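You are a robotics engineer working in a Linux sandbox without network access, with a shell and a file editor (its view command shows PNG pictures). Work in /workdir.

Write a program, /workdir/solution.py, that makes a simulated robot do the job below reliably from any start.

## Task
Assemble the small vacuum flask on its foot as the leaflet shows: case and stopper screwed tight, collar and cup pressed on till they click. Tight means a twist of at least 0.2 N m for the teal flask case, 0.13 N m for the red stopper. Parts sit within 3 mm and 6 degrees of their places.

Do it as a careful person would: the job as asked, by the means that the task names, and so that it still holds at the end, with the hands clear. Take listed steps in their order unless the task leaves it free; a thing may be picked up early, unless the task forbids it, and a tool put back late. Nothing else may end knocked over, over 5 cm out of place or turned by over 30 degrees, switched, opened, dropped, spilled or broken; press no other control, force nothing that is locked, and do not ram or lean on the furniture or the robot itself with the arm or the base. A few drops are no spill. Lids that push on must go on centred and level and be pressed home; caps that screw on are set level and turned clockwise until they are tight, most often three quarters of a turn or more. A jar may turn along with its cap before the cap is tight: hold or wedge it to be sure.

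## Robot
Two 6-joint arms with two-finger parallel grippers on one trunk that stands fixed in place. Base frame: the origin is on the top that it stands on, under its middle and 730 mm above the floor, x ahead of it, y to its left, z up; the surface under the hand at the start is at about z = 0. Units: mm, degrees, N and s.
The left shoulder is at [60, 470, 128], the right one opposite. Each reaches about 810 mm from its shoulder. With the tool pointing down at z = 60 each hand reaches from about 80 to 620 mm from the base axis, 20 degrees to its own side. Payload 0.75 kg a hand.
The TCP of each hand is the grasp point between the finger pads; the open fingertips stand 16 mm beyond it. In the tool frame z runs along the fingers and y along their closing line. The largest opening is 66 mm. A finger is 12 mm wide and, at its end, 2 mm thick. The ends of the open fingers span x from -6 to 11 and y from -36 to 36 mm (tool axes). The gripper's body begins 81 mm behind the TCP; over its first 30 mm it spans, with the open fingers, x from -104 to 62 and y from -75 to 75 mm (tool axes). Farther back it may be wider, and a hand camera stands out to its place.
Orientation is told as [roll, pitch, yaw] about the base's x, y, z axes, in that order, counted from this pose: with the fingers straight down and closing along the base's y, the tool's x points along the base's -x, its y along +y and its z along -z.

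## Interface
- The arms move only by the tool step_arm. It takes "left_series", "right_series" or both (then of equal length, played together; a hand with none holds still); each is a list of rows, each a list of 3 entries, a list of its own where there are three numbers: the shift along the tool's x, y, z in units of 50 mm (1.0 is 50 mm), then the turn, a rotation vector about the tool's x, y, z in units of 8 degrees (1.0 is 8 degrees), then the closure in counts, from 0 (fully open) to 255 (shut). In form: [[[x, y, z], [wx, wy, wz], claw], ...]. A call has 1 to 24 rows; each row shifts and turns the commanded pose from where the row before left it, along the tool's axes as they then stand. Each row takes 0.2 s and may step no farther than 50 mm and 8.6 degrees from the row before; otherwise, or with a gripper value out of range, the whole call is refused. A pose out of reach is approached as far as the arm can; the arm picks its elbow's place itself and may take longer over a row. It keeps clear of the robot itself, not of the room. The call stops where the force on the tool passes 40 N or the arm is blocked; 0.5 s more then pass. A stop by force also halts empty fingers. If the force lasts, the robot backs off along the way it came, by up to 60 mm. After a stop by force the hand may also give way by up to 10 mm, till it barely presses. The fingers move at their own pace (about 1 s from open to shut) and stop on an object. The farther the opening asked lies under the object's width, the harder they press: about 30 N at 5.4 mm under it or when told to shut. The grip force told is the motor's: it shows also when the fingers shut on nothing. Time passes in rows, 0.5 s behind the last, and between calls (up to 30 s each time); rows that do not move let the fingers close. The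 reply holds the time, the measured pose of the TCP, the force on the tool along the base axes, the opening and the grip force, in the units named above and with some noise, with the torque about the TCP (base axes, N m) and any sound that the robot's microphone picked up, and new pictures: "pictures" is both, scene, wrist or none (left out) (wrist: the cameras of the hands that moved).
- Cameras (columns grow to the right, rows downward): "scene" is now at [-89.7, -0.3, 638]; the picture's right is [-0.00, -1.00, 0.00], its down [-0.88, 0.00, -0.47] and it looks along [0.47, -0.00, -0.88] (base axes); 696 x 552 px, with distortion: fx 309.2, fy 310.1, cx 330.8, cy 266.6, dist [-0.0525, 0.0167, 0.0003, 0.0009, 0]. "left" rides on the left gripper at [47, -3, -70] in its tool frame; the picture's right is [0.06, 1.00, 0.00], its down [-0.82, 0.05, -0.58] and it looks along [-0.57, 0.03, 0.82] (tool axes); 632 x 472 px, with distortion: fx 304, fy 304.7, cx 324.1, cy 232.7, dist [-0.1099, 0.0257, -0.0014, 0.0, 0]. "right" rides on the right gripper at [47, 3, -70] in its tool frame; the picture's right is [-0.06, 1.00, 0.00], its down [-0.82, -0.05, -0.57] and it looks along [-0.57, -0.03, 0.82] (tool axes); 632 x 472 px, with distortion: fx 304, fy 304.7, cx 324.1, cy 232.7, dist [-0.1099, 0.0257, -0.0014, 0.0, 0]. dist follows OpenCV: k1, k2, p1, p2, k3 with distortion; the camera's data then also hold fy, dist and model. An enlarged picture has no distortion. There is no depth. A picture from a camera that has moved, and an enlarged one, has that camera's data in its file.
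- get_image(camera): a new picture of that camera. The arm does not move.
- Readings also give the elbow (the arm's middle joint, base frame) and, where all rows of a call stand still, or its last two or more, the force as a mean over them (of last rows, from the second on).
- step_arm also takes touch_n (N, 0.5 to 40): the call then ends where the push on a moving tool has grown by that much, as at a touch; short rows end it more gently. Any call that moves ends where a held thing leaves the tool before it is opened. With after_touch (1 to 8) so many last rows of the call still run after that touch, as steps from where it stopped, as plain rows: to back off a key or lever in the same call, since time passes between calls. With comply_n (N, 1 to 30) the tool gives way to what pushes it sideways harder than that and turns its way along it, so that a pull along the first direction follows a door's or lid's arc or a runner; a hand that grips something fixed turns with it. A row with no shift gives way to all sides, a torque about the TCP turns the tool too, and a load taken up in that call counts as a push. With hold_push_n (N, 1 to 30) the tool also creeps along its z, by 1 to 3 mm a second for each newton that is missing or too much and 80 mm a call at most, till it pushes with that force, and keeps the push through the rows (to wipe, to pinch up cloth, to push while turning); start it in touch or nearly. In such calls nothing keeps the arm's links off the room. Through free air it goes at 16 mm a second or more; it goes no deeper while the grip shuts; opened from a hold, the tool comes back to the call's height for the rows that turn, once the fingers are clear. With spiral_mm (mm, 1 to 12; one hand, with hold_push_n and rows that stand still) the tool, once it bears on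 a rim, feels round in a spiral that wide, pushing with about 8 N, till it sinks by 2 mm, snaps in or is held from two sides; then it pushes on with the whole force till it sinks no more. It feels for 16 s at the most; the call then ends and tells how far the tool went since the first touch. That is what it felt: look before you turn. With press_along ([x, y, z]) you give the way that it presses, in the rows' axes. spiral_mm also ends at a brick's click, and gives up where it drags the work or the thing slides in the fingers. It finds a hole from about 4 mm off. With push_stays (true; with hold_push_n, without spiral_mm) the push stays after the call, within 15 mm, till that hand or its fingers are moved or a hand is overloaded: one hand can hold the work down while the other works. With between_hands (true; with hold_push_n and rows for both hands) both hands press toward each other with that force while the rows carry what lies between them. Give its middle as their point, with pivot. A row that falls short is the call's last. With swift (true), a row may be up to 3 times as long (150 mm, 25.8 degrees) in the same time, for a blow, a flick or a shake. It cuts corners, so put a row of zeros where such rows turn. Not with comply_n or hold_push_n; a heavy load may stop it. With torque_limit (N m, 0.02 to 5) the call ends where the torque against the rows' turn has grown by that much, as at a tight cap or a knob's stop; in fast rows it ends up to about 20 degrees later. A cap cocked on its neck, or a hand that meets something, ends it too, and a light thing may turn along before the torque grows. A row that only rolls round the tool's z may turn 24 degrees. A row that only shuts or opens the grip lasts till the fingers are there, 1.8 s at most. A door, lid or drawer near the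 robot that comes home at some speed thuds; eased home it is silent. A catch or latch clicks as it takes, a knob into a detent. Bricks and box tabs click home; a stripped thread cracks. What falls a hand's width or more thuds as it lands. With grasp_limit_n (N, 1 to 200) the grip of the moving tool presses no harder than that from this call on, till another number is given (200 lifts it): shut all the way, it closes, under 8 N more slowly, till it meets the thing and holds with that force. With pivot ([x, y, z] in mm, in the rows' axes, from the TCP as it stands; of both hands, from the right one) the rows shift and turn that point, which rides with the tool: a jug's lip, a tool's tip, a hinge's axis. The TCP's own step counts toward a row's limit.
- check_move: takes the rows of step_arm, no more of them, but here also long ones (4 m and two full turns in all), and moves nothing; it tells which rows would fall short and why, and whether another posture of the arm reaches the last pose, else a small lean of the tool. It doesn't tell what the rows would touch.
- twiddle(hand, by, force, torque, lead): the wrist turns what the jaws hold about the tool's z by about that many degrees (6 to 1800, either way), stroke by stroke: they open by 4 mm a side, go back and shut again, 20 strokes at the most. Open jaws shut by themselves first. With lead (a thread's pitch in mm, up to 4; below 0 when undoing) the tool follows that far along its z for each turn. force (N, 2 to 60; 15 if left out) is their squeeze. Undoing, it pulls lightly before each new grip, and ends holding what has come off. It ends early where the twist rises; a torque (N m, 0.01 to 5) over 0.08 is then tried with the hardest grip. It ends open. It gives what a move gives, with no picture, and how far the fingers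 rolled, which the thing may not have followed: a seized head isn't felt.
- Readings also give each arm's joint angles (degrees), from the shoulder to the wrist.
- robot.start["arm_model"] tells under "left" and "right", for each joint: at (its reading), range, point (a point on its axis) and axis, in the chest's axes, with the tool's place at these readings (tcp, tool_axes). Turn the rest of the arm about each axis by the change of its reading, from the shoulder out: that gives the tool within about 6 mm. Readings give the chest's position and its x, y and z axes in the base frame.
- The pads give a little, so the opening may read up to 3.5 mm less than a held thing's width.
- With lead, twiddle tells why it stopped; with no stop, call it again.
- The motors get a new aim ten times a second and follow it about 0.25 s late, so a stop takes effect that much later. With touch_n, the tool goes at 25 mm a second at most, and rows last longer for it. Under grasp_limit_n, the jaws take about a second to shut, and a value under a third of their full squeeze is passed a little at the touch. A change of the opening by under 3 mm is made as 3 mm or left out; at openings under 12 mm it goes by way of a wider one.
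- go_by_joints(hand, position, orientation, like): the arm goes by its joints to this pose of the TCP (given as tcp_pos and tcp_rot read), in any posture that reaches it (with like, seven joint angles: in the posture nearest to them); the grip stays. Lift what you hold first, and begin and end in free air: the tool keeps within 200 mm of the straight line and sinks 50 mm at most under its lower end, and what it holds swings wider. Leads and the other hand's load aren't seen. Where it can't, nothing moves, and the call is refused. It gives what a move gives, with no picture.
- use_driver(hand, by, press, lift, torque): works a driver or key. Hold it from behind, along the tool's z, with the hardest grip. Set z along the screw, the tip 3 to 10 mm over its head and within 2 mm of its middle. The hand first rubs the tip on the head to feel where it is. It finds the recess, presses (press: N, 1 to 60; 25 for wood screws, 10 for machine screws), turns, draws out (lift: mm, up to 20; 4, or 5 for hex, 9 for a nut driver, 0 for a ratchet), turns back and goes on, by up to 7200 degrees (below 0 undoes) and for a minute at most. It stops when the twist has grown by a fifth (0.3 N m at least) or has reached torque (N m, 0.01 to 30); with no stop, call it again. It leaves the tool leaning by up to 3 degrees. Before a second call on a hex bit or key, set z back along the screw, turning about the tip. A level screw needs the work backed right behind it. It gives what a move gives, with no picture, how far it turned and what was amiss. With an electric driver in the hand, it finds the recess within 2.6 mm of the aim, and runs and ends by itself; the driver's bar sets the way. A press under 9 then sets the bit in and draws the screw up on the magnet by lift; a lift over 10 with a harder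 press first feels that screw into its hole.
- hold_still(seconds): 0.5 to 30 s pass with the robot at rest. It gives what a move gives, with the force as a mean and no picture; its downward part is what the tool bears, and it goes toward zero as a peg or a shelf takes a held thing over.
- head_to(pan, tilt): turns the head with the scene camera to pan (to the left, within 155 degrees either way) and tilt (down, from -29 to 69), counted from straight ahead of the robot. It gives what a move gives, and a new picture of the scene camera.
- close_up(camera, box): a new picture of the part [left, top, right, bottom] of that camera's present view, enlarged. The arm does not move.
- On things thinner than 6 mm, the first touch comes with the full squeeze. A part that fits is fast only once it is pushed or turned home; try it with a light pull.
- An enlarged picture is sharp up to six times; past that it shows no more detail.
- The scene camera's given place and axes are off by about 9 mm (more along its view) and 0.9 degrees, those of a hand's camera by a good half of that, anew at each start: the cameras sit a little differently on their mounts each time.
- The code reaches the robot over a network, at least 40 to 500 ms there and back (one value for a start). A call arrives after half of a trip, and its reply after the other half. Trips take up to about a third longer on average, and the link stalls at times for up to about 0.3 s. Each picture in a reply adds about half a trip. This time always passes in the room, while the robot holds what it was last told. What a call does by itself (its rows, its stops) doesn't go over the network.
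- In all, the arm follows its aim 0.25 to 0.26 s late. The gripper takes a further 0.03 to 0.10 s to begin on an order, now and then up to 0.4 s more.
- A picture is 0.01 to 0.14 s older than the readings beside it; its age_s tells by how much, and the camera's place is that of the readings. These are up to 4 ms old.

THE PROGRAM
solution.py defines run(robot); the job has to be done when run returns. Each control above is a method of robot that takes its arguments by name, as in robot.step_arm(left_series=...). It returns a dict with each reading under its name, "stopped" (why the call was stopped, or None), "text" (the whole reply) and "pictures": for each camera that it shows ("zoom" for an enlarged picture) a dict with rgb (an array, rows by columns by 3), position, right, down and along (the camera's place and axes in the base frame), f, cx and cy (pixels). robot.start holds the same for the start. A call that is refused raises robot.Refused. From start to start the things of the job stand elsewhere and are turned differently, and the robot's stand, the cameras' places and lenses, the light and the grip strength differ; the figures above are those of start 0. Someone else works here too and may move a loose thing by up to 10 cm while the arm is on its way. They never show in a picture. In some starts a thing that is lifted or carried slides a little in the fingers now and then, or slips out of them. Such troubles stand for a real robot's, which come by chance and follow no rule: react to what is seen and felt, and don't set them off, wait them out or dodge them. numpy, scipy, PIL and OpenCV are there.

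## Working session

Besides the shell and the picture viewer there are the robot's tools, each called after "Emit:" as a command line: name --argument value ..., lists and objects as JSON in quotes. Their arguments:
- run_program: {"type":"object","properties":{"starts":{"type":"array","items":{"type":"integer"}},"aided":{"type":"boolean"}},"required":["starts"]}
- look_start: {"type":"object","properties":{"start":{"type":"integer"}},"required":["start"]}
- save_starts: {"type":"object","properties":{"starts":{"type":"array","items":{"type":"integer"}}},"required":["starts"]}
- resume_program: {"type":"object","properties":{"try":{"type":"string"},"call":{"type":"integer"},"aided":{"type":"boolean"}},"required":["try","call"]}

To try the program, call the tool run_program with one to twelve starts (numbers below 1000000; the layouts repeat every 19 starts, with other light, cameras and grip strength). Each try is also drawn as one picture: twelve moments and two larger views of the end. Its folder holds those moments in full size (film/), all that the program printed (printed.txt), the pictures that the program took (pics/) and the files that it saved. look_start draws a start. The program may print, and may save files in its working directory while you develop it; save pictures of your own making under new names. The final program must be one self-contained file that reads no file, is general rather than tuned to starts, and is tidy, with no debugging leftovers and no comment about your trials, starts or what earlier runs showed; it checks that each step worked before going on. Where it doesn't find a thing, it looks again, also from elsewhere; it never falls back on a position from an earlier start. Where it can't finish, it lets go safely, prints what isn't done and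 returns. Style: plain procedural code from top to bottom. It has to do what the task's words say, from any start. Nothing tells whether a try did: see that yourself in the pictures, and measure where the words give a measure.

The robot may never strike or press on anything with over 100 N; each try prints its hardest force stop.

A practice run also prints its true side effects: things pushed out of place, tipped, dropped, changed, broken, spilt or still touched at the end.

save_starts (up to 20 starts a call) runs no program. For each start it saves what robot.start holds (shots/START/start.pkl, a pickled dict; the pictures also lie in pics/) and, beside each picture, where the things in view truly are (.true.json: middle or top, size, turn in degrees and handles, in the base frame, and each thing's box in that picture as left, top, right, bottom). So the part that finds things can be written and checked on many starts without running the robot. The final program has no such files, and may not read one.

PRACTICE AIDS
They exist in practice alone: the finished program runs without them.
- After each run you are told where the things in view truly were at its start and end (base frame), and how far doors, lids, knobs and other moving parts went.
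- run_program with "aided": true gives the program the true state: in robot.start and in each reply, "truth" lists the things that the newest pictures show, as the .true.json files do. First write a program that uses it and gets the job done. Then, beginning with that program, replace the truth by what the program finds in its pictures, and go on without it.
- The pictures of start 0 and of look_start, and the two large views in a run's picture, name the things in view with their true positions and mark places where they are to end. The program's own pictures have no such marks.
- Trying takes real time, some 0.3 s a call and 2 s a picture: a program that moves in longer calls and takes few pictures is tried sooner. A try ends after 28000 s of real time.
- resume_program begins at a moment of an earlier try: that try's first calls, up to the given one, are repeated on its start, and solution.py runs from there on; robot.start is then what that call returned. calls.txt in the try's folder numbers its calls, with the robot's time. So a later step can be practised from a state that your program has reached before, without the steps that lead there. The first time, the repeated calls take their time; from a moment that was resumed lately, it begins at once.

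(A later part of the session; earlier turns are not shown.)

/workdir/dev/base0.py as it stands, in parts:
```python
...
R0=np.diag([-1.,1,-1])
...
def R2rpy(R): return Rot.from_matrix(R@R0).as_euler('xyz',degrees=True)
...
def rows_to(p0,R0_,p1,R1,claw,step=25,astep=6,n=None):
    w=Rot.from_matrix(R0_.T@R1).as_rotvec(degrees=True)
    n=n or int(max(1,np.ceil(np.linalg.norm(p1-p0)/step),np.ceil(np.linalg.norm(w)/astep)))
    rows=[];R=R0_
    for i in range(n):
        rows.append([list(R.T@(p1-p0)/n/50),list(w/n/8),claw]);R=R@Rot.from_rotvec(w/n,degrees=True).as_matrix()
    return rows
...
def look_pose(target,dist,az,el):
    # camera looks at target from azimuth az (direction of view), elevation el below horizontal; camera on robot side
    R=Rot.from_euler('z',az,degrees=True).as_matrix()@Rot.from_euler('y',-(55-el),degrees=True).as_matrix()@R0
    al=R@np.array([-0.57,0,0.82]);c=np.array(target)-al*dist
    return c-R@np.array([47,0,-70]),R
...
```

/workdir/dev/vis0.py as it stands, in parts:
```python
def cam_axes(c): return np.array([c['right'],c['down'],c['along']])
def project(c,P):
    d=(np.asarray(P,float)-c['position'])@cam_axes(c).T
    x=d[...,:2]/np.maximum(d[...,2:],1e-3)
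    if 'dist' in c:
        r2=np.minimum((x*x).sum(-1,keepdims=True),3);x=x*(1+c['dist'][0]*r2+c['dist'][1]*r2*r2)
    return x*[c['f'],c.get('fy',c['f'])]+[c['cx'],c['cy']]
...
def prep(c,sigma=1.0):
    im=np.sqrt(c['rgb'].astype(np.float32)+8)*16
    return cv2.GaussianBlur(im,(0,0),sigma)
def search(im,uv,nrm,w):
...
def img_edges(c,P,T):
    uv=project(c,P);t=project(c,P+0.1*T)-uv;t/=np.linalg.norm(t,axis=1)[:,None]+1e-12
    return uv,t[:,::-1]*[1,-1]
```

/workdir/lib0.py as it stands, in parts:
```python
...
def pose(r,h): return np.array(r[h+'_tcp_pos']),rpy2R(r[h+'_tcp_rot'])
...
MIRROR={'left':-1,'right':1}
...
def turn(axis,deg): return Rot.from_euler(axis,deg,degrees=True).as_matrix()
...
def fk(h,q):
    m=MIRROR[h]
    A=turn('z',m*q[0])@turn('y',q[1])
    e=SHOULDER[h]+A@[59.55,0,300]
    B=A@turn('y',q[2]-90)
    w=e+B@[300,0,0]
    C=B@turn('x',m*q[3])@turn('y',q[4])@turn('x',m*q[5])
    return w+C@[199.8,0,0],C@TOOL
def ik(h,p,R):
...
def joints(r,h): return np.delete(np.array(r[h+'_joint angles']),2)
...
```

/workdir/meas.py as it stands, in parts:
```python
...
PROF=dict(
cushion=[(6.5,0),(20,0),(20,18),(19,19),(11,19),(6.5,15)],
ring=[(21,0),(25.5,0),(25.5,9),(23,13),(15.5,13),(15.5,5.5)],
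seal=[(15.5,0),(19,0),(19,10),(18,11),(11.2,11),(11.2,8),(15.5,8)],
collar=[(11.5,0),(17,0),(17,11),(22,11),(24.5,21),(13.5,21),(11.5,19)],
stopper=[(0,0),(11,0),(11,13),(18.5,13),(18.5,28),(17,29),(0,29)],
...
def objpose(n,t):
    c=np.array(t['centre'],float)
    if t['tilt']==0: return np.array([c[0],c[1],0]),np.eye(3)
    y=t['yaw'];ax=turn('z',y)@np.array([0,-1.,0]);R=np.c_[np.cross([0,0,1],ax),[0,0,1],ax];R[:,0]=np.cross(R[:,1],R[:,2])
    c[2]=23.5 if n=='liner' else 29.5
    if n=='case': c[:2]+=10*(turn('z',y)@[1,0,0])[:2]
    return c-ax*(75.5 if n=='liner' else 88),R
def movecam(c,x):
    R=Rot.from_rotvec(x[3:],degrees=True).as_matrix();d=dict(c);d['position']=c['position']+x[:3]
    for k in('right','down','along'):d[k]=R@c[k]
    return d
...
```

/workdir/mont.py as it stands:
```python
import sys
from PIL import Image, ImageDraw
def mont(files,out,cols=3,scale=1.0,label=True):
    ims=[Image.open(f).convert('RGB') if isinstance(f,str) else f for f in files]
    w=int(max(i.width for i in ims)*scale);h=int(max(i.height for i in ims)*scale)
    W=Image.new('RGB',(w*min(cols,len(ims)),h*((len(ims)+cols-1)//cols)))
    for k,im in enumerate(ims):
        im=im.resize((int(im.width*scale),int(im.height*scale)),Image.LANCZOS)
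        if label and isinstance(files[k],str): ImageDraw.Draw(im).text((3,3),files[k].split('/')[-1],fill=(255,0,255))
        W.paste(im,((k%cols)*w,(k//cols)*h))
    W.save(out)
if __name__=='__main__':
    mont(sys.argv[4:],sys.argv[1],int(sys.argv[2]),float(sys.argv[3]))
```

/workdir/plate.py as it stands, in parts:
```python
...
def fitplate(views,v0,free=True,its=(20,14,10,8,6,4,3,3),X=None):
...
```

```bash
cd /workdir; cat > sysid.py <<'EOF'
from plate import *
V=np.array([50,55,17.3,33,33.2,44,12,14.2,5,24.95,26.6,21.85,20.6,25.3])
for d in sys.argv[1:]:
    L=pickle.load(open(f'runs/{d}/log.pkl','rb'));out=[]
    for tag,h,qc,r,z,F in L:
        v,X,m=fitplate([(z,np.array([F[0],F[1],0.]))],V,False,its=(12,8,5,3,3))
        c=movecam(z,X[0]);p,R=pose(r,h);q=joints(r,h)
        tcp=c['position']+Rot.from_rotvec(X[0,3:],degrees=True).apply(p-z['position'])
        print(tag,'dq',q-qc,'dtcp',tcp-p,'rot',X[0,3:],round(m,2))
        z=dict(z);z.pop('rgb');c.pop('rgb')
        out.append((tag,h,qc,q,p,R,z,c,m,r[h+'_ft_force'],r[h+'_torque']))
    pickle.dump(out,open(f'runs/{d}/fit.pkl','wb'))
EOF
python3 sysid.py 006_start16 > /dev/null & python3 sysid.py 006_start0; wait
```

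```text
('back', 55, 0, 1) dq [ 0.16  0.45  0.61  0.1   0.24 -0.1 ] dtcp [-11.04   6.43   0.41] rot [-2.12  5.33  3.17] 0.21
('back', 55, 0, -1) dq [-0.24  0.45  0.51  0.1   0.14 -0.1 ] dtcp [-10.85   6.47   0.27] rot [-2.17  5.33  3.16] 0.22
('back', 55, 1, 1) dq [-0.04  2.05  0.41  0.    0.14  0.2 ] dtcp [-11.01   6.71   0.37] rot [-2.13  5.33  3.3 ] 0.22
('back', 55, 1, -1) dq [-0.04  0.15  0.41 -0.1   0.04 -0.  ] dtcp [-11.06   6.59  -0.09] rot [-2.16  5.31  3.12] 0.21
('back', 55, 2, 1) dq [-0.04  0.45  0.61 -0.1   0.04 -0.  ] dtcp [-10.81   6.42   0.16] rot [-2.16  5.33  3.17] 0.21
('back', 55, 2, -1) dq [-0.04  0.45 -0.19  0.    0.14 -0.  ] dtcp [-10.68   6.54   0.42] rot [-2.15  5.33  3.08] 0.22
('back', 55, 3, 1) dq [-0.04  0.55  0.21  0.2  -0.06 -0.1 ] dtcp [-10.74   6.44   0.28] rot [-2.15  5.32  3.14] 0.21
('back', 55, 3, -1) dq [-0.04  0.55  0.21 -0.3  -0.06  0.1 ] dtcp [-10.81   6.47  -0.07] rot [-2.14  5.35  3.12] 0.21
('back', 55, 4, 1) dq [-0.04  0.55  0.21  0.    0.34  0.1 ] dtcp [-10.85   6.62   0.25] rot [-2.17  5.32  3.14] 0.21
('back', 55, 4, -1) dq [-0.04  0.55  0.21 -0.1  -0.26  0.1 ] dtcp [-10.89   6.49   0.28] rot [-2.12  5.32  3.16] 0.22
('back', 55, 5, 1) dq [-0.04  0.65  0.31  0.1  -0.06 -0.  ] dtcp [-10.81   6.32   0.14] rot [-2.16  5.32  3.19] 0.22
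('back', 55, 5, -1) dq [ 0.06  0.65  0.31 -0.1   0.04 -0.1 ] dtcp [-10.99   6.51   0.22] rot [-2.13  5.32  3.17] 0.22
('back', 35, 0, 1) dq [ 0.26  1.57 -0.13 -0.1   0.46  0.2 ] dtcp [-4.92  6.8  -2.73] rot [-1.71  4.63  4.82] 0.15
('back', 35, 0, -1) dq [-0.14  1.47 -0.03 -0.    0.26  0.1 ] dtcp [-4.95  6.64 -2.43] rot [-1.73  4.63  4.81] 0.14
('back', 35, 1, 1) dq [-0.04  1.47  0.07 -0.1   0.16  0.  ] dtcp [-4.97  6.73 -2.6 ] rot [-1.72  4.62  4.83] 0.16
('back', 35, 1, -1) dq [-0.04  0.07  0.17  0.1   0.16  0.  ] dtcp [-5.61 -1.16 -5.45] rot [-1.07  3.5   5.35] 0.64
('back', 35, 2, 1) dq [-0.04  0.17  0.57 -0.3   0.16  0.4 ] dtcp [-5.32 -0.84 -6.13] rot [-1.26  3.48  5.28] 0.64
('back', 35, 2, -1) dq [ 0.06  0.27  0.07 -0.3   0.06  0.3 ] dtcp [-5.27 -0.57 -6.71] rot [-1.43  3.41  5.09] 0.69
('back', 35, 3, 1) dq [ 0.06  0.27  0.17  0.2   0.06 -0.2 ] dtcp [-5.41 -1.06 -6.01] rot [-1.26  3.45  5.28] 0.72
('back', 35, 3, -1) dq [ 0.06  0.27  0.17 -0.    0.26  0.  ] dtcp [-5.16 -0.88 -7.41] rot [-1.53  3.3   5.03] 0.67
('back', 35, 4, 1) dq [ 0.06  0.37  0.17 -0.2   0.16  0.2 ] dtcp [-5.07 -0.75 -7.29] rot [-1.56  3.35  5.04] 0.69
('back', 35, 4, -1) dq [ 0.06  0.37  0.27 -0.1  -0.34  0.2 ] dtcp [-5.07 -0.69 -6.01] rot [-1.3   3.47  5.26] 0.69
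('back', 35, 5, 1) dq [ 0.06  0.37  0.27 -0.2   0.16  0.2 ] dtcp [-5.04 -0.79 -6.72] rot [-1.42  3.42  5.15] 0.69
('back', 35, 5, -1) dq [ 0.06  0.37  0.27 -0.1   0.06 -0.3 ] dtcp [-4.8  -0.5  -7.25] rot [-1.56  3.35  5.03] 0.71
('pose', 55, 30, 240) dq [-0.13  0.09  0.83  0.1  -0.23 -0.28] dtcp [-10.66   2.88  -8.3 ] rot [-1.81  4.22  2.96] 0.51
('pose', 55, 60, 240) dq [-0.2   0.37  0.54  0.1   0.08 -0.35] dtcp [-9.29  3.76 -0.2 ] rot [-0.88  6.03  2.64] 0.18
('pose', 55, 135, 240) dq [-0.02  0.32  1.18  0.1  -0.6  -0.37] dtcp [-1.06  1.95 -0.07] rot [-1.35  6.47  0.75] 0.25
('pose', 55, -30, 240) dq [ 0.24  1.99  0.03 -0.1   0.17  0.08] dtcp [-7.89  7.56  0.05] rot [-3.07  5.14  3.19] 0.28
('pose', 55, -60, 240) dq [ 0.11  0.17  0.94 -0.1  -0.52  0.15] dtcp [-4.01  8.53 -0.69] rot [-3.81  5.19  2.72] 0.34
('pose', 55, -90, 240) dq [ 0.17  0.42  0.69 -0.2  -0.21  0.21] dtcp [-1.09  7.7  -6.6 ] rot [-4.78  6.58  1.98] 0.66
('pose', 55, -135, 240) dq [-0.07  0.32  0.98 -0.1  -0.3   0.37] dtcp [3.52 7.53 0.31] rot [-3.76  6.    0.91] 0.23
('pose', 70, 0, 240) dq [-0.24  2.37 -0.09  0.1  -0.18 -0.3 ] dtcp [-10.27   8.53   2.5 ] rot [-2.56  5.65  2.13] 0.21
('pose', 70, 30, 240) dq [-0.08  2.2   0.01 -0.35  0.31 -0.34] dtcp [-10.5    4.84   5.08] rot [-2.41  5.67  1.97] 0.19
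('pose', 70, -30, 240) dq [0.09 2.1  0.11 0.05 0.01 0.14] dtcp [-8.33 11.51 -0.81] rot [-2.6   5.59  2.16] 0.26
('pose', 25, 0, 300) dq [-0.14  1.04 -0.02  0.3   0.28 -0.3 ] dtcp [ -0.14  -7.76 -12.12] rot [-2.09  3.1   4.85] 0.54
('pose', 35, -30, 260) dq [ 0.14  0.11  0.9  -0.23 -0.33 -0.02] dtcp [-1.09  2.62  4.31] rot [-3.94  3.94  4.2 ] 0.27
('pose', 55, 0, 180) dq [-0.14  0.22  0.77  0.   -0.19  0.  ] dtcp [-8.29  6.7  -0.07] rot [-2.06  5.18  3.83] 0.25
('pose', 55, 0, 320) dq [-0.04  1.62  0.    0.   -0.22  0.1 ] dtcp [-13.33   6.45   0.46] rot [-2.28  5.49  2.06] 0.2
('pose', 45, 0, 380) dq [ 0.06  1.07  0.13 -0.1   0.2   0.1 ] dtcp [-15.74   4.75  -0.89] rot [-2.2   5.43  1.7 ] 0.15
```

```bash
cd /workdir; cat > sysid2.py <<'EOF'
from plate import *
V=np.array([50,55,17.3,33,33.2,44,12,14.2,5,24.95,26.6,21.85,20.6,25.3])
def grav(h,q):
    # gravity lever arms about each joint (normalised)
    def U(q):
        m=MIRROR[h];A=turn('z',m*q[0])@turn('y',q[1]);e=A@[59.55,0,300];B=A@turn('y',q[2]-90);w=e+B@[300,0,0];C=B@turn('x',m*q[3])@turn('y',q[4])@turn('x',m*q[5])
        return np.array([e[2],(w-e)[2],(C@[199.8,0,0])[2],(C@[0,0,100.])[2]])
    return np.array([-(U(q+0.01*np.eye(6)[j])-U(q))/np.radians(0.01) for j in range(6)])/300
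def pred(h,q,z,x,mode):
    p,R=fk(h,q);cp=R.T@(z['position']-p);cR=R.T@cam_axes(z).T
    G=grav(h,q);dq=x[:6].copy()
    if mode>=1: dq+=x[12:18]*(G@[1.5,1.2,0.5,0.1])
    if mode>=2: dq+=x[18:24]*np.sin(np.radians(q))+x[24:30]*np.cos(np.radians(q))
    p,R=fk(h,q+dq);return p+R@(cp+x[6:9]),R@Rot.from_rotvec(x[9:12],degrees=True).as_matrix()@cR
for d in sys.argv[1:]:
    L=pickle.load(open(f'runs/{d}/fit.pkl','rb'));RAW=pickle.load(open(f'runs/{d}/log.pkl','rb'))
    Q=[]
    for tag,h,qc,q,p,R,z,c,m,f,t in L: Q.append(min(ik(h,p,R),key=lambda a:abs(a-q).sum()))
    for rnd in range(2):
      for mode in (0,1,2) if rnd else (1,):
        def res(x,idx):
            o=[]
            for i in idx:
                tag,h,qc,q,p,R,z,c,m,f,t=L[i];a,B=pred(h,Q[i],z,x,mode);F=RAW[i][5]
                w=Rot.from_matrix(cam_axes(c).T@B.T).as_rotvec(degrees=True)
                e=cam_axes(c).T@B.T@(F-a)-(F-c['position'])
                o.append(np.r_[e/0.3,w/0.1])
            return np.array(o)
        idx=[i for i,l in enumerate(L) if l[8]<.36 and (l[0][0]=='pose' or l[0][2]<2)]
        s=least_squares(lambda x:np.r_[res(x,idx).ravel(),x/np.r_[[2]*6,[4]*3,[.5]*3,[2]*6,[1]*12]],np.zeros(30),loss='soft_l1');x=s.x
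        r=res(x,idx)*([.3]*3+[.1]*3)
        print(d,'mode',mode,len(idx),'rms',np.sqrt((r**2).mean(0)),'\n  off',x[:6],'mount',x[6:12],'flex',x[12:18],'sc',x[18:])
      if rnd==0:
        for i,l in enumerate(L):
            if l[0][0]=='back' and l[0][2]>=2: continue
            tag,h,qc,q,p,R,z,c,m,f,t=l;a,B=pred(h,Q[i],z,x,1);F=RAW[i][5]
            X=np.r_[a-z['position'],Rot.from_matrix(B@cam_axes(z)).as_rotvec(degrees=True)]
            v,X,m=fitplate([(RAW[i][4],np.array([F[0],F[1],0.]))],V,False,its=(12,8,5,3,3),X=[X])
            L[i]=(tag,h,qc,q,p,R,z,movecam(z,X[0]),m,f,t)
        pickle.dump(L,open(f'runs/{d}/fit.pkl','wb'))
    mode=1
EOF
python3 sysid2.py 006_start16 > /tmp/o & python3 sysid2.py 006_start0; wait; cat /tmp/o
```

```text
006_start0 mode 1 19 rms [0.57 0.41 0.34 0.13 0.2  0.04] 
  off [-2.68 -2.27  1.    6.53  0.99 -1.07] mount [ 4.19 -2.41  7.18 -0.53 -0.04  0.08] flex [-0.    0.53 -0.27  2.19  2.13  0.05] sc [0. 0. 0. 0. 0. 0. 0. 0. 0. 0. 0. 0.]
006_start0 mode 0 22 rms [0.51 0.61 1.48 0.1  0.13 0.05] 
  off [-2.6  -1.07  0.74  6.47  0.78 -1.03] mount [ 4.86 -2.25  5.27 -0.48 -0.12  0.07] flex [0. 0. 0. 0. 0. 0.] sc [0. 0. 0. 0. 0. 0. 0. 0. 0. 0. 0. 0.]
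006_start0 mode 1 22 rms [0.53 0.39 0.41 0.13 0.21 0.05] 
  off [-2.7  -2.28  1.17  6.55  0.96 -1.11] mount [ 4.04 -2.52  7.02 -0.55 -0.01  0.08] flex [-0.    0.53 -0.38  2.37  2.06  0.06] sc [0. 0. 0. 0. 0. 0. 0. 0. 0. 0. 0. 0.]
006_start0 mode 2 22 rms [0.27 0.29 0.32 0.11 0.18 0.06] 
  off [-2.78 -3.41  1.51  5.49  0.89 -1.09] mount [ 3.78 -2.45  7.41 -0.53  0.03  0.08] flex [-0.    0.72 -0.43 -2.3   3.98  0.03] sc [ 0.43 -0.2  -0.21 -0.91  0.03  0.09 -0.77  0.76  0.19  1.02 -0.16  0.  ]
006_start16 mode 1 23 rms [0.3  0.37 0.24 0.16 0.16 0.07] 
  off [-1.38 -1.87  1.48  4.3  -0.37 -1.68] mount [-2.98 -2.4   5.75  0.86  0.39  0.13] flex [-0.    0.38 -0.91  2.85  1.9   0.09] sc [0. 0. 0. 0. 0. 0. 0. 0. 0. 0. 0. 0.]
006_start16 mode 0 23 rms [0.34 0.54 0.82 0.14 0.13 0.07] 
  off [-1.36 -1.08  0.55  4.32 -0.62 -1.69] mount [-2.67 -2.39  4.11  0.86  0.35  0.14] flex [0. 0. 0. 0. 0. 0.] sc [0. 0. 0. 0. 0. 0. 0. 0. 0. 0. 0. 0.]
006_start16 mode 1 23 rms [0.3  0.37 0.24 0.16 0.16 0.07] 
  off [-1.38 -1.87  1.48  4.3  -0.37 -1.68] mount [-2.98 -2.4   5.76  0.86  0.39  0.13] flex [ 0.    0.38 -0.91  2.85  1.9   0.09] sc [0. 0. 0. 0. 0. 0. 0. 0. 0. 0. 0. 0.]
006_start16 mode 2 23 rms [0.23 0.35 0.2  0.12 0.16 0.06] 
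  off [-1.53 -2.43  0.71  3.12 -0.02 -1.68] mount [-2.81 -2.42  6.31  0.86  0.44  0.13] flex [ 0.    0.02 -0.19 -0.61  1.1  -0.  ] sc [ 0.26  0.46 -0.03 -0.87 -0.45  0.01 -0.22  1.04  0.33  1.18  0.44 -0.03]
```

```bash
cd /workdir; cat dev/base0.py dev/kin.py > solution.py; cat >> solution.py <<'EOF'
def run(robot):
    s=robot.start
    log=[]
    def goq(h,q):
        p,R=fk(h,q)
        try: return robot.go_by_joints(hand=h,position=list(p),orientation=list(R2rpy(R)),like=list(np.insert(q,2,0)))
        except robot.Refused as e: print('refused',q,e)
    park={'left':np.array([250,480,280.]),'right':np.array([250,-480,280.])}
    for h in park: goq(h,ik(h,park[h],R0)[0])
    for h in park:
        r=goq(h,ik(h,park[h]*[1,.8,.6],turn('y',15)@R0)[0])
        for cl in (0,100,200,255,0):
            r=robot.step_arm(**{h+'_series':[[[0,0,0],[0,0,0],cl]]});print(cl,r[h+'_opening'],r[h+'_grip_force'])
            z=robot.close_up(camera=h,box=[324-170,233-130,324+170,233+130])
            log.append((h,cl,r,z['pictures']['zoom']))
    # side views of the left hand by the right camera
    p,R=look_pose([300,100,250],400,80,0);r=goq('right',ik('right',p,R)[0])
    for yaw in (0,-90):
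        r=goq('left',ik('left',np.array([300,100,180.]),turn('z',yaw)@R0)[0])
        z=robot.close_up(camera='right',box=[324-170,233-130,324+170,233+130]);log.append(('side',yaw,r,z['pictures']['zoom']))
    goq('right',ik('right',park['right'],R0)[0])
    # friction
    h='left';fr=[]
    for p,R in ((np.array([300,30,200.]),turn('z',-60)@R0),(np.array([250,250,90.]),turn('z',-60)@R0),(np.array([300,30,250.]),turn('z',-61)@turn('y',-90)@R0)):
        q=ik(h,p,R)[0];r=goq(h,q)
        for d in [1]*7+[-1]*14+[1]*7:
            q2=q+d*np.array([.2,.5,.3,.2,.2,.2]);rows=rows_to(*fk(h,q),*fk(h,q2),0);q=q2
            r=robot.step_arm(left_series=rows);fr.append((d,q,min(ik(h,*pose(r,h)),key=lambda a:abs(a-q).sum()),joints(r,h)))
        for i in range(3):
            r=robot.hold_still(seconds=5);fr.append((0,q,min(ik(h,*pose(r,h)),key=lambda a:abs(a-q).sum()),joints(r,h)))
    pickle.dump((log,fr),open('log.pkl','wb'))
EOF
```

```text
(no output)
```

Emit:
run_program --starts '[0]'

```text
start 0: the program ran to its end; ended at 174 s after 126 calls; force stops 0; side effects: none; picture: runs/007_start0/film.png
truly, at the start (base frame, mm): black liner cushion middle [226.0, 178.0, 10.0], turned -175.0 degrees; silvered glass liner middle [260.0, 303.0, 24.0], turned 67.0 degrees; orange shoulder ring middle [93.0, 129.0, 7.0], turned -72.0 degrees; white mouth seal middle [108.0, 38.0, 6.0], turned -49.0 degrees; teal flask case middle [379.0, -123.0, 24.0], turned -6.0 degrees; cream pouring collar middle [251.0, -195.0, 11.0], turned -10.0 degrees; red stopper middle [420.0, 24.0, 15.0], turned -72.0 degrees; cream cup middle [272.0, -320.0, 29.0], turned -162.0 degrees; flask foot middle [250.0, 30.0, 16.0], turned -90.0 degrees; flask leaflet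 middle [575.0, -8.0, 133.0], turned -89.0 degrees
truly, at the end (base frame, mm): black liner cushion middle [226.0, 178.0, 10.0], turned -175.0 degrees; silvered glass liner middle [260.0, 303.0, 24.0], turned 67.0 degrees; orange shoulder ring middle [93.0, 129.0, 7.0], turned -72.0 degrees; white mouth seal middle [108.0, 38.0, 6.0], turned -49.0 degrees; teal flask case middle [379.0, -123.0, 24.0], turned -6.0 degrees; cream pouring collar middle [251.0, -195.0, 11.0], turned -10.0 degrees; red stopper middle [420.0, 24.0, 15.0], turned -72.0 degrees; cream cup middle [272.0, -320.0, 29.0], turned -162.0 degrees; flask foot middle [250.0, 30.0, 16.0], turned -90.0 degrees; flask leaflet middle [575.0, -8.0, 133.0], turned -89.0 degrees
0 66.0 0.1
100 40.1 0.0
200 13.9 0.1
255 0.0 23.4
0 66.0 0.0
0 66.0 0.0
100 40.1 0.1
200 13.9 0.1
255 0.0 23.2
0 65.6 0.0
solution.py:79: UserWarning: Gimbal lock detected. Setting third angle to zero since it is not possible to uniquely determine all angles.
  q=ik(h,p,R)[0];r=goq(h,q)
```

```bash
cd /workdir; python3 -c "
from lib0 import *
from PIL import Image
from mont import mont
import glob
log,fr=pickle.load(open(sorted(glob.glob('runs/*/log.pkl'))[-1],'rb'))
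mont([Image.fromarray(log[i][3]['rgb']) for i in (0,1,3,5,10,11)],'/tmp/a.png',3,1)
for i,(d,q,qm,j) in enumerate(fr):
    if i%31 in(0,1,3,6,7,8,9,10,11,12,14,20,21,22,23,24,27,28,30):print(i%31,d,qm-q, q if i%31==0 else '')
"
```

```text
0 1 [-0.16  0.36  0.59 -0.15 -0.25  0.05] [61.59 31.23 51.06  0.2  98.7   1.59]
1 1 [-0.21  0.5   0.23 -0.03 -0.24 -0.15] 
3 1 [-0.32  0.51 -0.28 -0.15 -0.25 -0.12] 
6 1 [-0.19  0.48  0.02 -0.16 -0.05 -0.1 ] 
7 -1 [ 0.03  1.09  0.43 -0.06 -0.05  0.1 ] 
8 -1 [0.15 1.63 0.56 0.13 0.17 0.22] 
9 -1 [0.1  2.15 0.17 0.07 0.45 0.13] 
10 -1 [0.11 2.63 0.36 0.13 0.39 0.11] 
11 -1 [0.08 2.62 0.33 0.07 0.34 0.05] 
12 -1 [0.08 2.71 0.63 0.13 0.25 0.03] 
14 -1 [0.05 2.72 0.41 0.15 0.37 0.04] 
20 -1 [ 0.08  2.47  0.59  0.08  0.34 -0.09] 
21 1 [-0.14  1.91  0.31 -0.11  0.08 -0.31] 
22 1 [-0.16  1.37  0.09 -0.13 -0.06 -0.21] 
23 1 [-0.06  0.85 -0.17 -0.25 -0.08 -0.1 ] 
24 1 [-0.1   0.42 -0.15 -0.25 -0.06 -0.11] 
27 1 [-0.18  0.09  0.58 -0.09 -0.37  0.  ] 
28 0 [-0.05  0.28  0.69 -0.08 -0.27  0.04] 
30 0 [ 0.01  0.39  0.78 -0.18 -0.27 -0.01] 
0 1 [ 0.01  1.06 -0.13 -0.17  0.11  0.1 ] [ 49.38  -5.68 124.92   0.2   61.76 -10.62]
1 1 [-0.25  0.46  0.18 -0.11 -0.15 -0.18] 
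3 1 [-0.32  0.01 -0.11 -0.21  0.05 -0.27] 
6 1 [-0.25 -0.12 -0.06 -0.09 -0.15 -0.2 ] 
7 -1 [0.01 0.41 0.31 0.1  0.05 0.07] 
8 -1 [0.07 0.89 0.44 0.21 0.22 0.17] 
9 -1 [0.09 1.31 0.55 0.08 0.35 0.14] 
10 -1 [ 0.12  1.79  0.6  -0.1   0.27  0.23] 
11 -1 [ 0.12  1.4   0.92 -0.15  0.09  0.13] 
12 -1 [-0.05  1.59  0.79  0.08  0.23 -0.06] 
14 -1 [ 0.17  1.29  1.12  0.01 -0.02  0.36] 
20 -1 [ 0.2   1.51  0.86 -0.17  0.23  0.3 ] 
21 1 [ 0.01  0.96  0.56 -0.32 -0.11  0.09] 
22 1 [ 0.06  0.43  0.29 -0.3  -0.36  0.04] 
23 1 [ 0.09 -0.07  0.22 -0.28 -0.43  0.26] 
24 1 [-0.09 -0.08  0.16 -0.1  -0.47 -0.13] 
27 1 [-0.11  0.1   0.13 -0.11 -0.25 -0.26] 
28 0 [-0.03  0.26  0.13 -0.11  0.1  -0.18] 
30 0 [ 0.04  0.33  0.2  -0.04  0.17 -0.24] 
0 1 [-0.19  0.23 -0.15 -0.17  0.4  -0.01] [ 61.85   0.56 126.62   1.29 -36.18  -0.68]
1 1 [ 0.02  0.15 -0.05  0.49  0.19 -0.41] 
3 1 [ 0.14  0.14 -0.28  0.59  0.07 -0.71] 
6 1 [ 0.06  0.28 -0.1   0.55  0.01 -0.4 ] 
7 -1 [ 0.26  0.8   0.23  0.77  0.23 -0.46] 
8 -1 [ 0.39  1.3   0.52  0.89  0.43 -0.53] 
9 -1 [ 0.35  1.75  0.88  0.36  0.3  -0.11] 
10 -1 [ 0.24  1.85  0.81 -0.09  0.54  0.18] 
11 -1 [ 0.4   1.9   0.9   0.75  0.05 -0.65] 
12 -1 [ 0.35  1.72  0.86  0.57  0.41 -0.57] 
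14 -1 [ 0.39  1.63  0.88  1.05  0.48 -0.6 ] 
20 -1 [ 0.12  1.84  1.12 -0.21 -0.07  0.25] 
21 1 [-0.11  1.28  0.69 -0.29  0.13 -0.02] 
22 1 [-0.26  0.76  0.34 -0.22  0.04  0.1 ] 
23 1 [-0.03  0.31  0.06 -0.01 -0.09 -0.01] 
24 1 [-0.22  0.09 -0.12 -0.66 -0.02  0.36] 
27 1 [-0.11  0.15 -0.29 -0.19  0.07  0.21] 
28 0 [-0.1   0.31  0.04 -0.33 -0.06  0.35] 
30 0 [-0.06  0.42  0.14 -0.27  0.14  0.3 ] 
```

View /tmp/a.png

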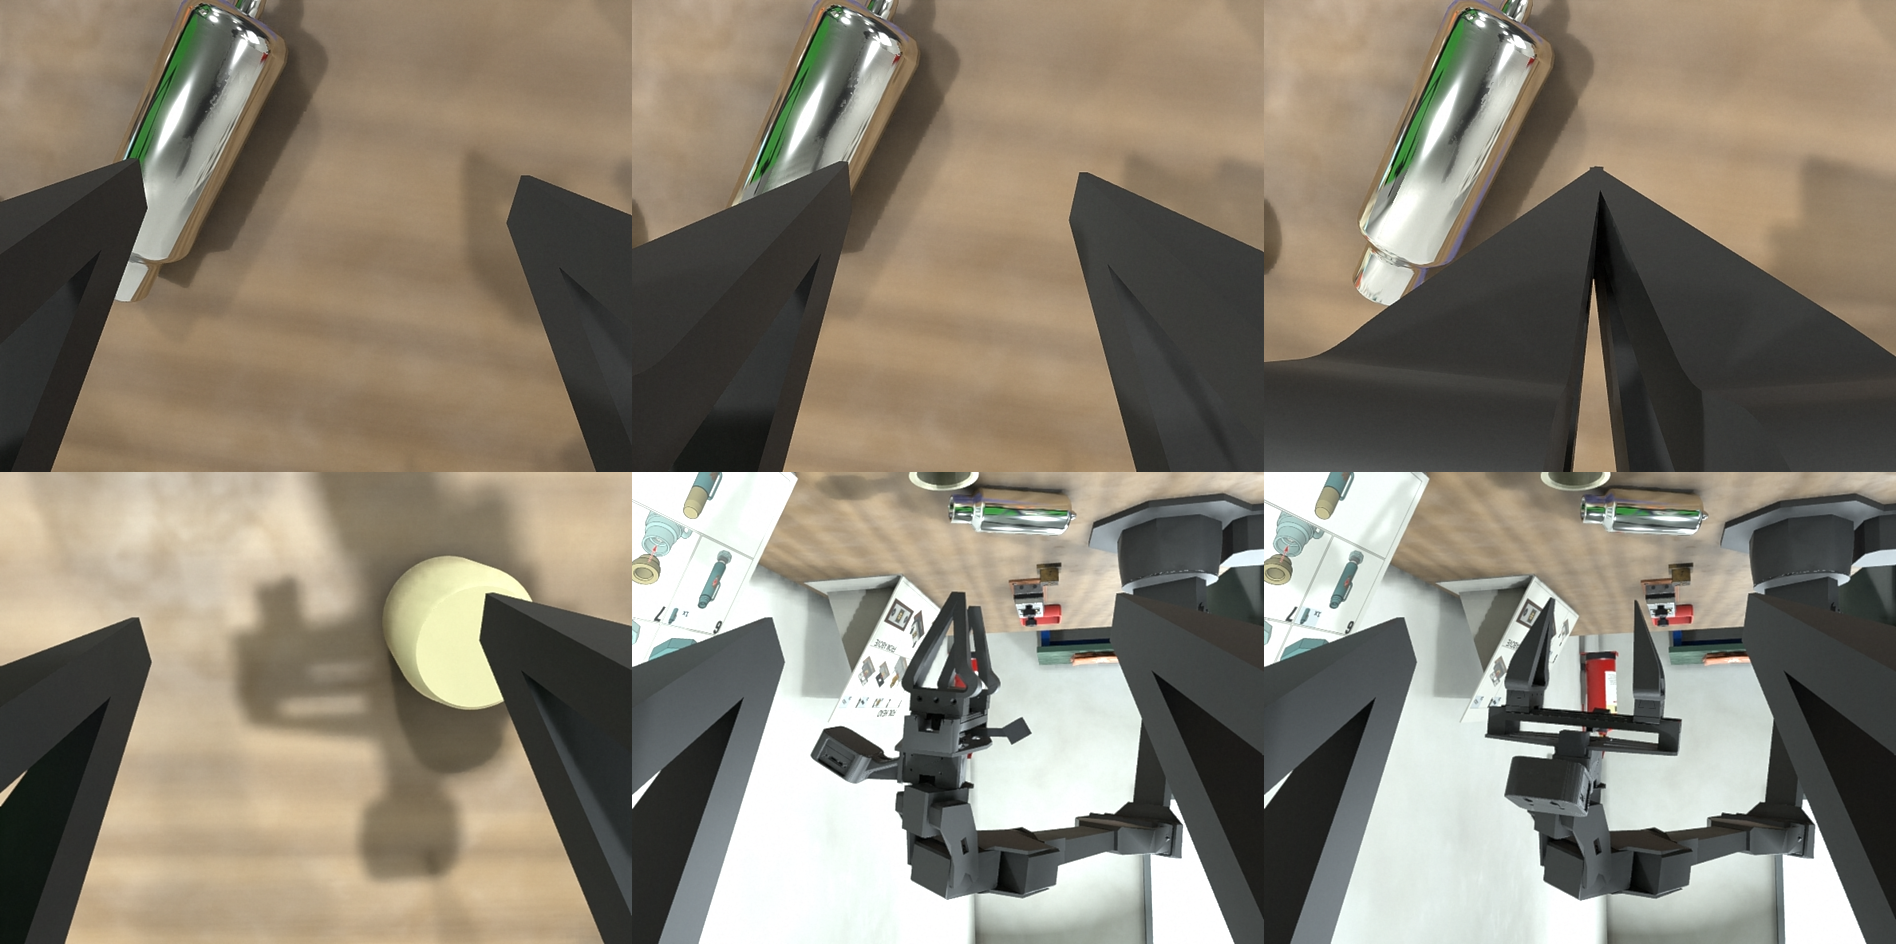

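```bash
cd /workdir; cat > fing.py <<'EOF'
from meas import *
log,fr=pickle.load(open('runs/007_start0/log.pkl','rb'))
def toolcam(r,h,z,x):
    p,R=pose(r,h);c=dict(z);c['position']=R.T@(z['position']-p)
    for k in('right','down','along'):c[k]=R.T@z[k]
    return movecam(c,x)
def ray(c,u): return cam_axes(c).T@[(u[0]-c['cx'])/c['f'],(u[1]-c['cy'])/c['f'],1]
X0=np.array([4.3,-2.4,6.5,-.5,-.05,.08])
c=toolcam(log[0][2],'left',log[0][3],X0);print(c['position'])
def tri(u,o,us):
    A=[];b=[]
    for uu,oo,s in zip(u,o,us):
        d=ray(c,uu);d/=np.linalg.norm(d);M=np.eye(3)-np.outer(d,d);A.append(M@np.diag([1,s,1]));b.append(M@(c['position']-[0,s*oo/2,0]))
    return np.linalg.lstsq(np.vstack(A),np.concatenate(b),rcond=None)[0]
A=tri([(139,159),(522,176),(216,162),(448,173)],[66,66,40.1,40.1],[-1,1,-1,1]);B=tri([(147,208),(507,222),(219,212),(437,220)],[66,66,40.1,40.1],[-1,1,-1,1]);print(A,B)
def fpts(v,o):
    A,B,C,E,D=v.reshape(5,3);P=[];T=[]
    for s in(-1,1):
        for a,b,k in((A,B,14),(B,C,24),(E,D,24)):
            u=(np.arange(k)+1.5)/(k+2);q=(a+u[:,None]*(b-a)+[0,o/2,0])*[1,s,1];P.append(q);T.append(np.tile((b-a)*[1,s,1]/np.linalg.norm(b-a),(k,1)))
    return np.vstack(P),np.vstack(T)
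v0=np.r_[A,B,B+[-8,0,-28],A+[0,1.5,0],A+[6,9,-25]];v=v0.copy()
V=[(h,r[h+'_opening'],r,z) for h,cl,r,z in log[:10] if cl<255];ims=[prep(x[3]) for x in V];xr=np.zeros(6)
from itertools import product
# rough starts
def score(v,xr,hh):
    s=0
    for (h,o,r,z),im in zip(V,ims):
        if h!=hh: continue
        cc=toolcam(r,h,z,X0 if h=='left' else xr);uv,nr=img_edges(cc,*fpts(v,o));of,g=search(im,uv,nr,6);s+=(np.minimum(g,6)*np.exp(-of**2/16)).sum()
    return s
for i,rng in((6,np.arange(-16,1,1.)),(13,np.arange(4,20,1.)),(12,np.arange(6,24,1.)),(13,np.arange(4,20,1.))):
    def f(t): w=v.copy();w[i]=t;return score(w,xr,'left')
    v[i]=max(rng,key=f)
v0=v.copy()
xr[:3]=max(product(range(-8,9,2),repeat=3),key=lambda t:score(v,np.r_[t,0,0,0],'right'))
for w in(12,8,6,4,3,3):
    obs=[]
    for (h,o,r,z),im in zip(V,ims):
        cc=toolcam(r,h,z,X0 if h=='left' else xr);uv,nr=img_edges(cc,*fpts(v,o));of,g=search(im,uv,nr,w);ok=(g>3)&(uv>4).all(1)&(uv<[628,468]).all(1);obs.append((ok,nr[ok],(uv+of[:,None]*nr)[ok]))
    def res(u):
        out=[(u[:15]-v0)*.1,u[15:]/[4,4,4,.5,.5,.5]]
        for (h,o,r,z),(ok,nr,q) in zip(V,obs): out.append(((project(toolcam(r,h,z,X0 if h=='left' else u[15:]),fpts(u[:15],o)[0][ok])-q)*nr).sum(1))
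        return np.concatenate(out)
    s=least_squares(res,np.r_[v,xr],loss='cauchy',f_scale=w/4);v=s.x[:15];xr=s.x[15:]
print(v.reshape(5,3),xr,np.median(abs(s.fun)))
out=[]
for h,o,r,z in (V[0],V[2],V[5]):
    im=z['rgb'].copy()
    for u in project(toolcam(r,h,z,X0 if h=='left' else xr),fpts(v,o)[0]): cv2.circle(im,tuple(np.round(u).astype(int)),1,(255,0,0),-1)
    out.append(Image.fromarray(im))
# liner
import json
t=dict(centre=[260,303,24],yaw=67,tilt=90)
def load(f):
    c={k:(np.array(v) if isinstance(v,list) else v) for k,v in json.load(open(f+'.json')).items()};c['rgb']=np.array(Image.open(f+'.png').convert('RGB'));return c
vs=[(c,objpose('liner',t)) for c in [load('runs/004_start0/pics/057_zoom'),load('runs/004_start0/pics/059_zoom'),log[2][3],log[3][3],log[10][3]]]
def mc(c):
    return movecam(c,np.array([-11,6,6,-2,5.3,2.5]))
vs=[(mc(c) if i<4 else c,p) for i,(c,p) in enumerate(vs)]
PROF['liner']=[(0,0),(2,0),(4,5),(4.5,10),(3.5,15),(15,15),(21,17.5),(23.5,24),(23.5,119),(21,125),(14.5,129),(14.5,151),(11,151),(11,130),(0,130)]
o=run('liner',vs[:4],[('r',1),('r',2),('r',3),('r',4),('z',4,5),('r',5),('z',6),('z',7),('z',8),('z',9),('z',10),('r',10,11)])
mont(out+[o[0],o[1],o[3]],'/tmp/a.png',3,1)
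EOF
python3 fing.py
```

```text
[ 51.38  -5.46 -62.73]
[11.41 -1.37 13.52] [ 2.21 -1.49 13.3 ]
[[13.37  0.08 11.81]
 [-0.77  0.27 13.96]
 [-0.64 -0.07 17.01]
 [ 6.02 -1.66 28.91]
 [ 5.15 10.53 20.17]] [ 48.14   0.45 126.78  -0.33 -84.21  -0.01] 0.5279429017502123
liner [(0.0, 0.0), (2.2, 0.0), (3.79, 5.0), (3.83, 10.0), (3.61, 13.63), (15.23, 13.63), (21.0, 15.73), (23.5, 21.94), (23.5, 121.32), (21.0, 125.81), (15.14, 128.84), (15.14, 151.0), (11.0, 151.0), (11.0, 130.0), (0.0, 130.0)] med 0.5246794627401068
[[ -4.03  -0.64  15.56  -4.5   -4.67   2.41]
 [  0.98 -11.63  -6.41  -1.86  -1.56   1.45]
 [ -5.62   0.86  27.76  -5.38  -5.87   1.22]
 [-12.35  -0.39  -2.73  -5.83  -7.06   0.82]]
```

View /tmp/a.png

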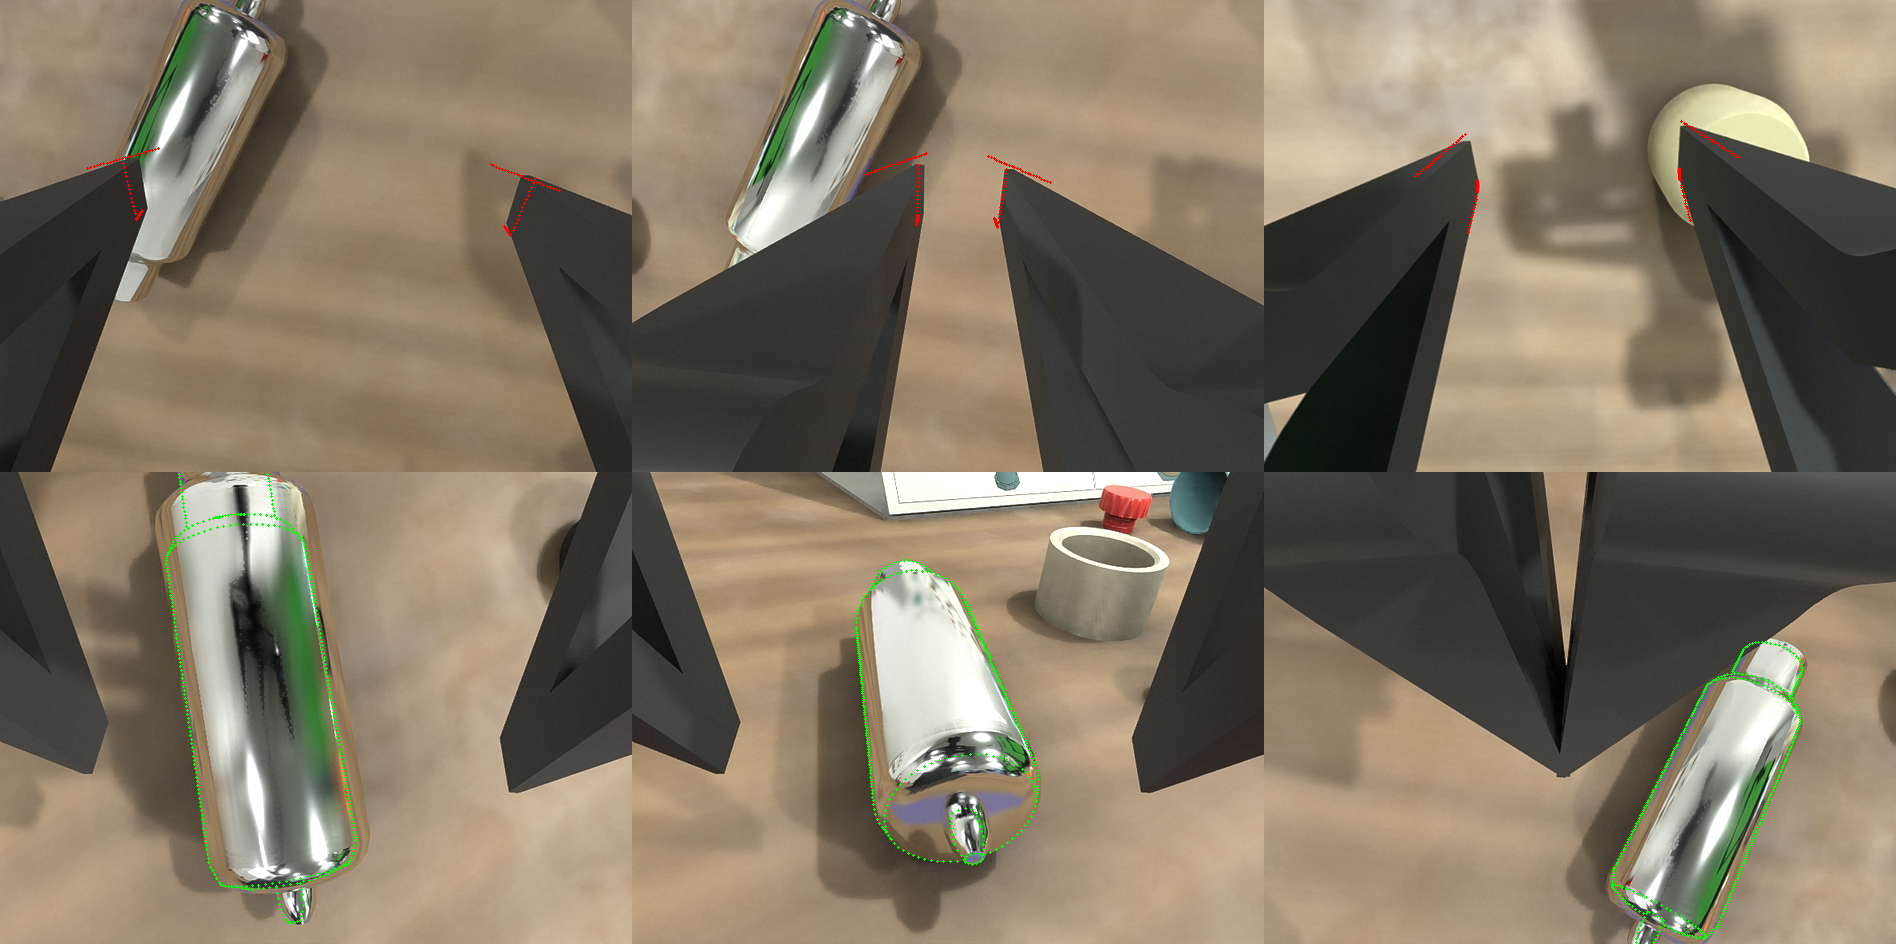

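```bash
cd /workdir; cat > fing.py <<'EOF'
from meas import *
log,fr=pickle.load(open('runs/007_start0/log.pkl','rb'))
def toolcam(r,h,z,x):
    p,R=pose(r,h);c=dict(z);c['position']=R.T@(z['position']-p)
    for k in('right','down','along'):c[k]=R.T@z[k]
    return movecam(c,x)
X0=np.array([4.3,-2.4,0,-.5,-.05,.08])
c=toolcam(log[0][2],'left',log[0][3],X0);print(c['position'],c['f'],c['cx'],c['cy'],c['rgb'].shape)
def tri(u,o,us):
    s=least_squares(lambda P:np.concatenate([project(c,(P+[0,oo/2,0])*[1,s,1])-uu for uu,oo,s in zip(u,o,us)]),[0,0,16.]);print(s.x,s.fun);return s.x
A=tri([(139,159),(522,176),(216,162),(448,173)],[66,66,40.1,40.1],[-1,1,-1,1]);B=tri([(147,208),(507,222),(219,212),(437,220)],[66,66,40.1,40.1],[-1,1,-1,1])
H=tri([(100,253),(560,268),(187,255),(476,265)],[66,66,40.1,40.1],[-1,1,-1,1])
im=log[0][3]['rgb'];mont([Image.fromarray(log[i][3]['rgb'][120:300,a:a+180]).resize((540,540),Image.BICUBIC) for i,a in((0,40),(0,435),(1,240))],'/tmp/a.png',3,1)
EOF
python3 fing.py
```

```text
[ 51.38  -5.46 -69.23] 524.3 316.1 234.7 (472, 632, 3)
[11.3  -1.32  7.21] [-3.96 -1.   -0.62  0.74 -0.09 -0.08 -3.72 -0.  ]
[ 2.04 -1.42  7.05] [-4.09 -0.75 -0.77  1.51  0.08 -1.34 -3.61  0.25]
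[ 4.89  0.67 -9.23] [-4.46 -2.44 -1.07  1.69  0.28 -0.65 -3.63  1.12]
```

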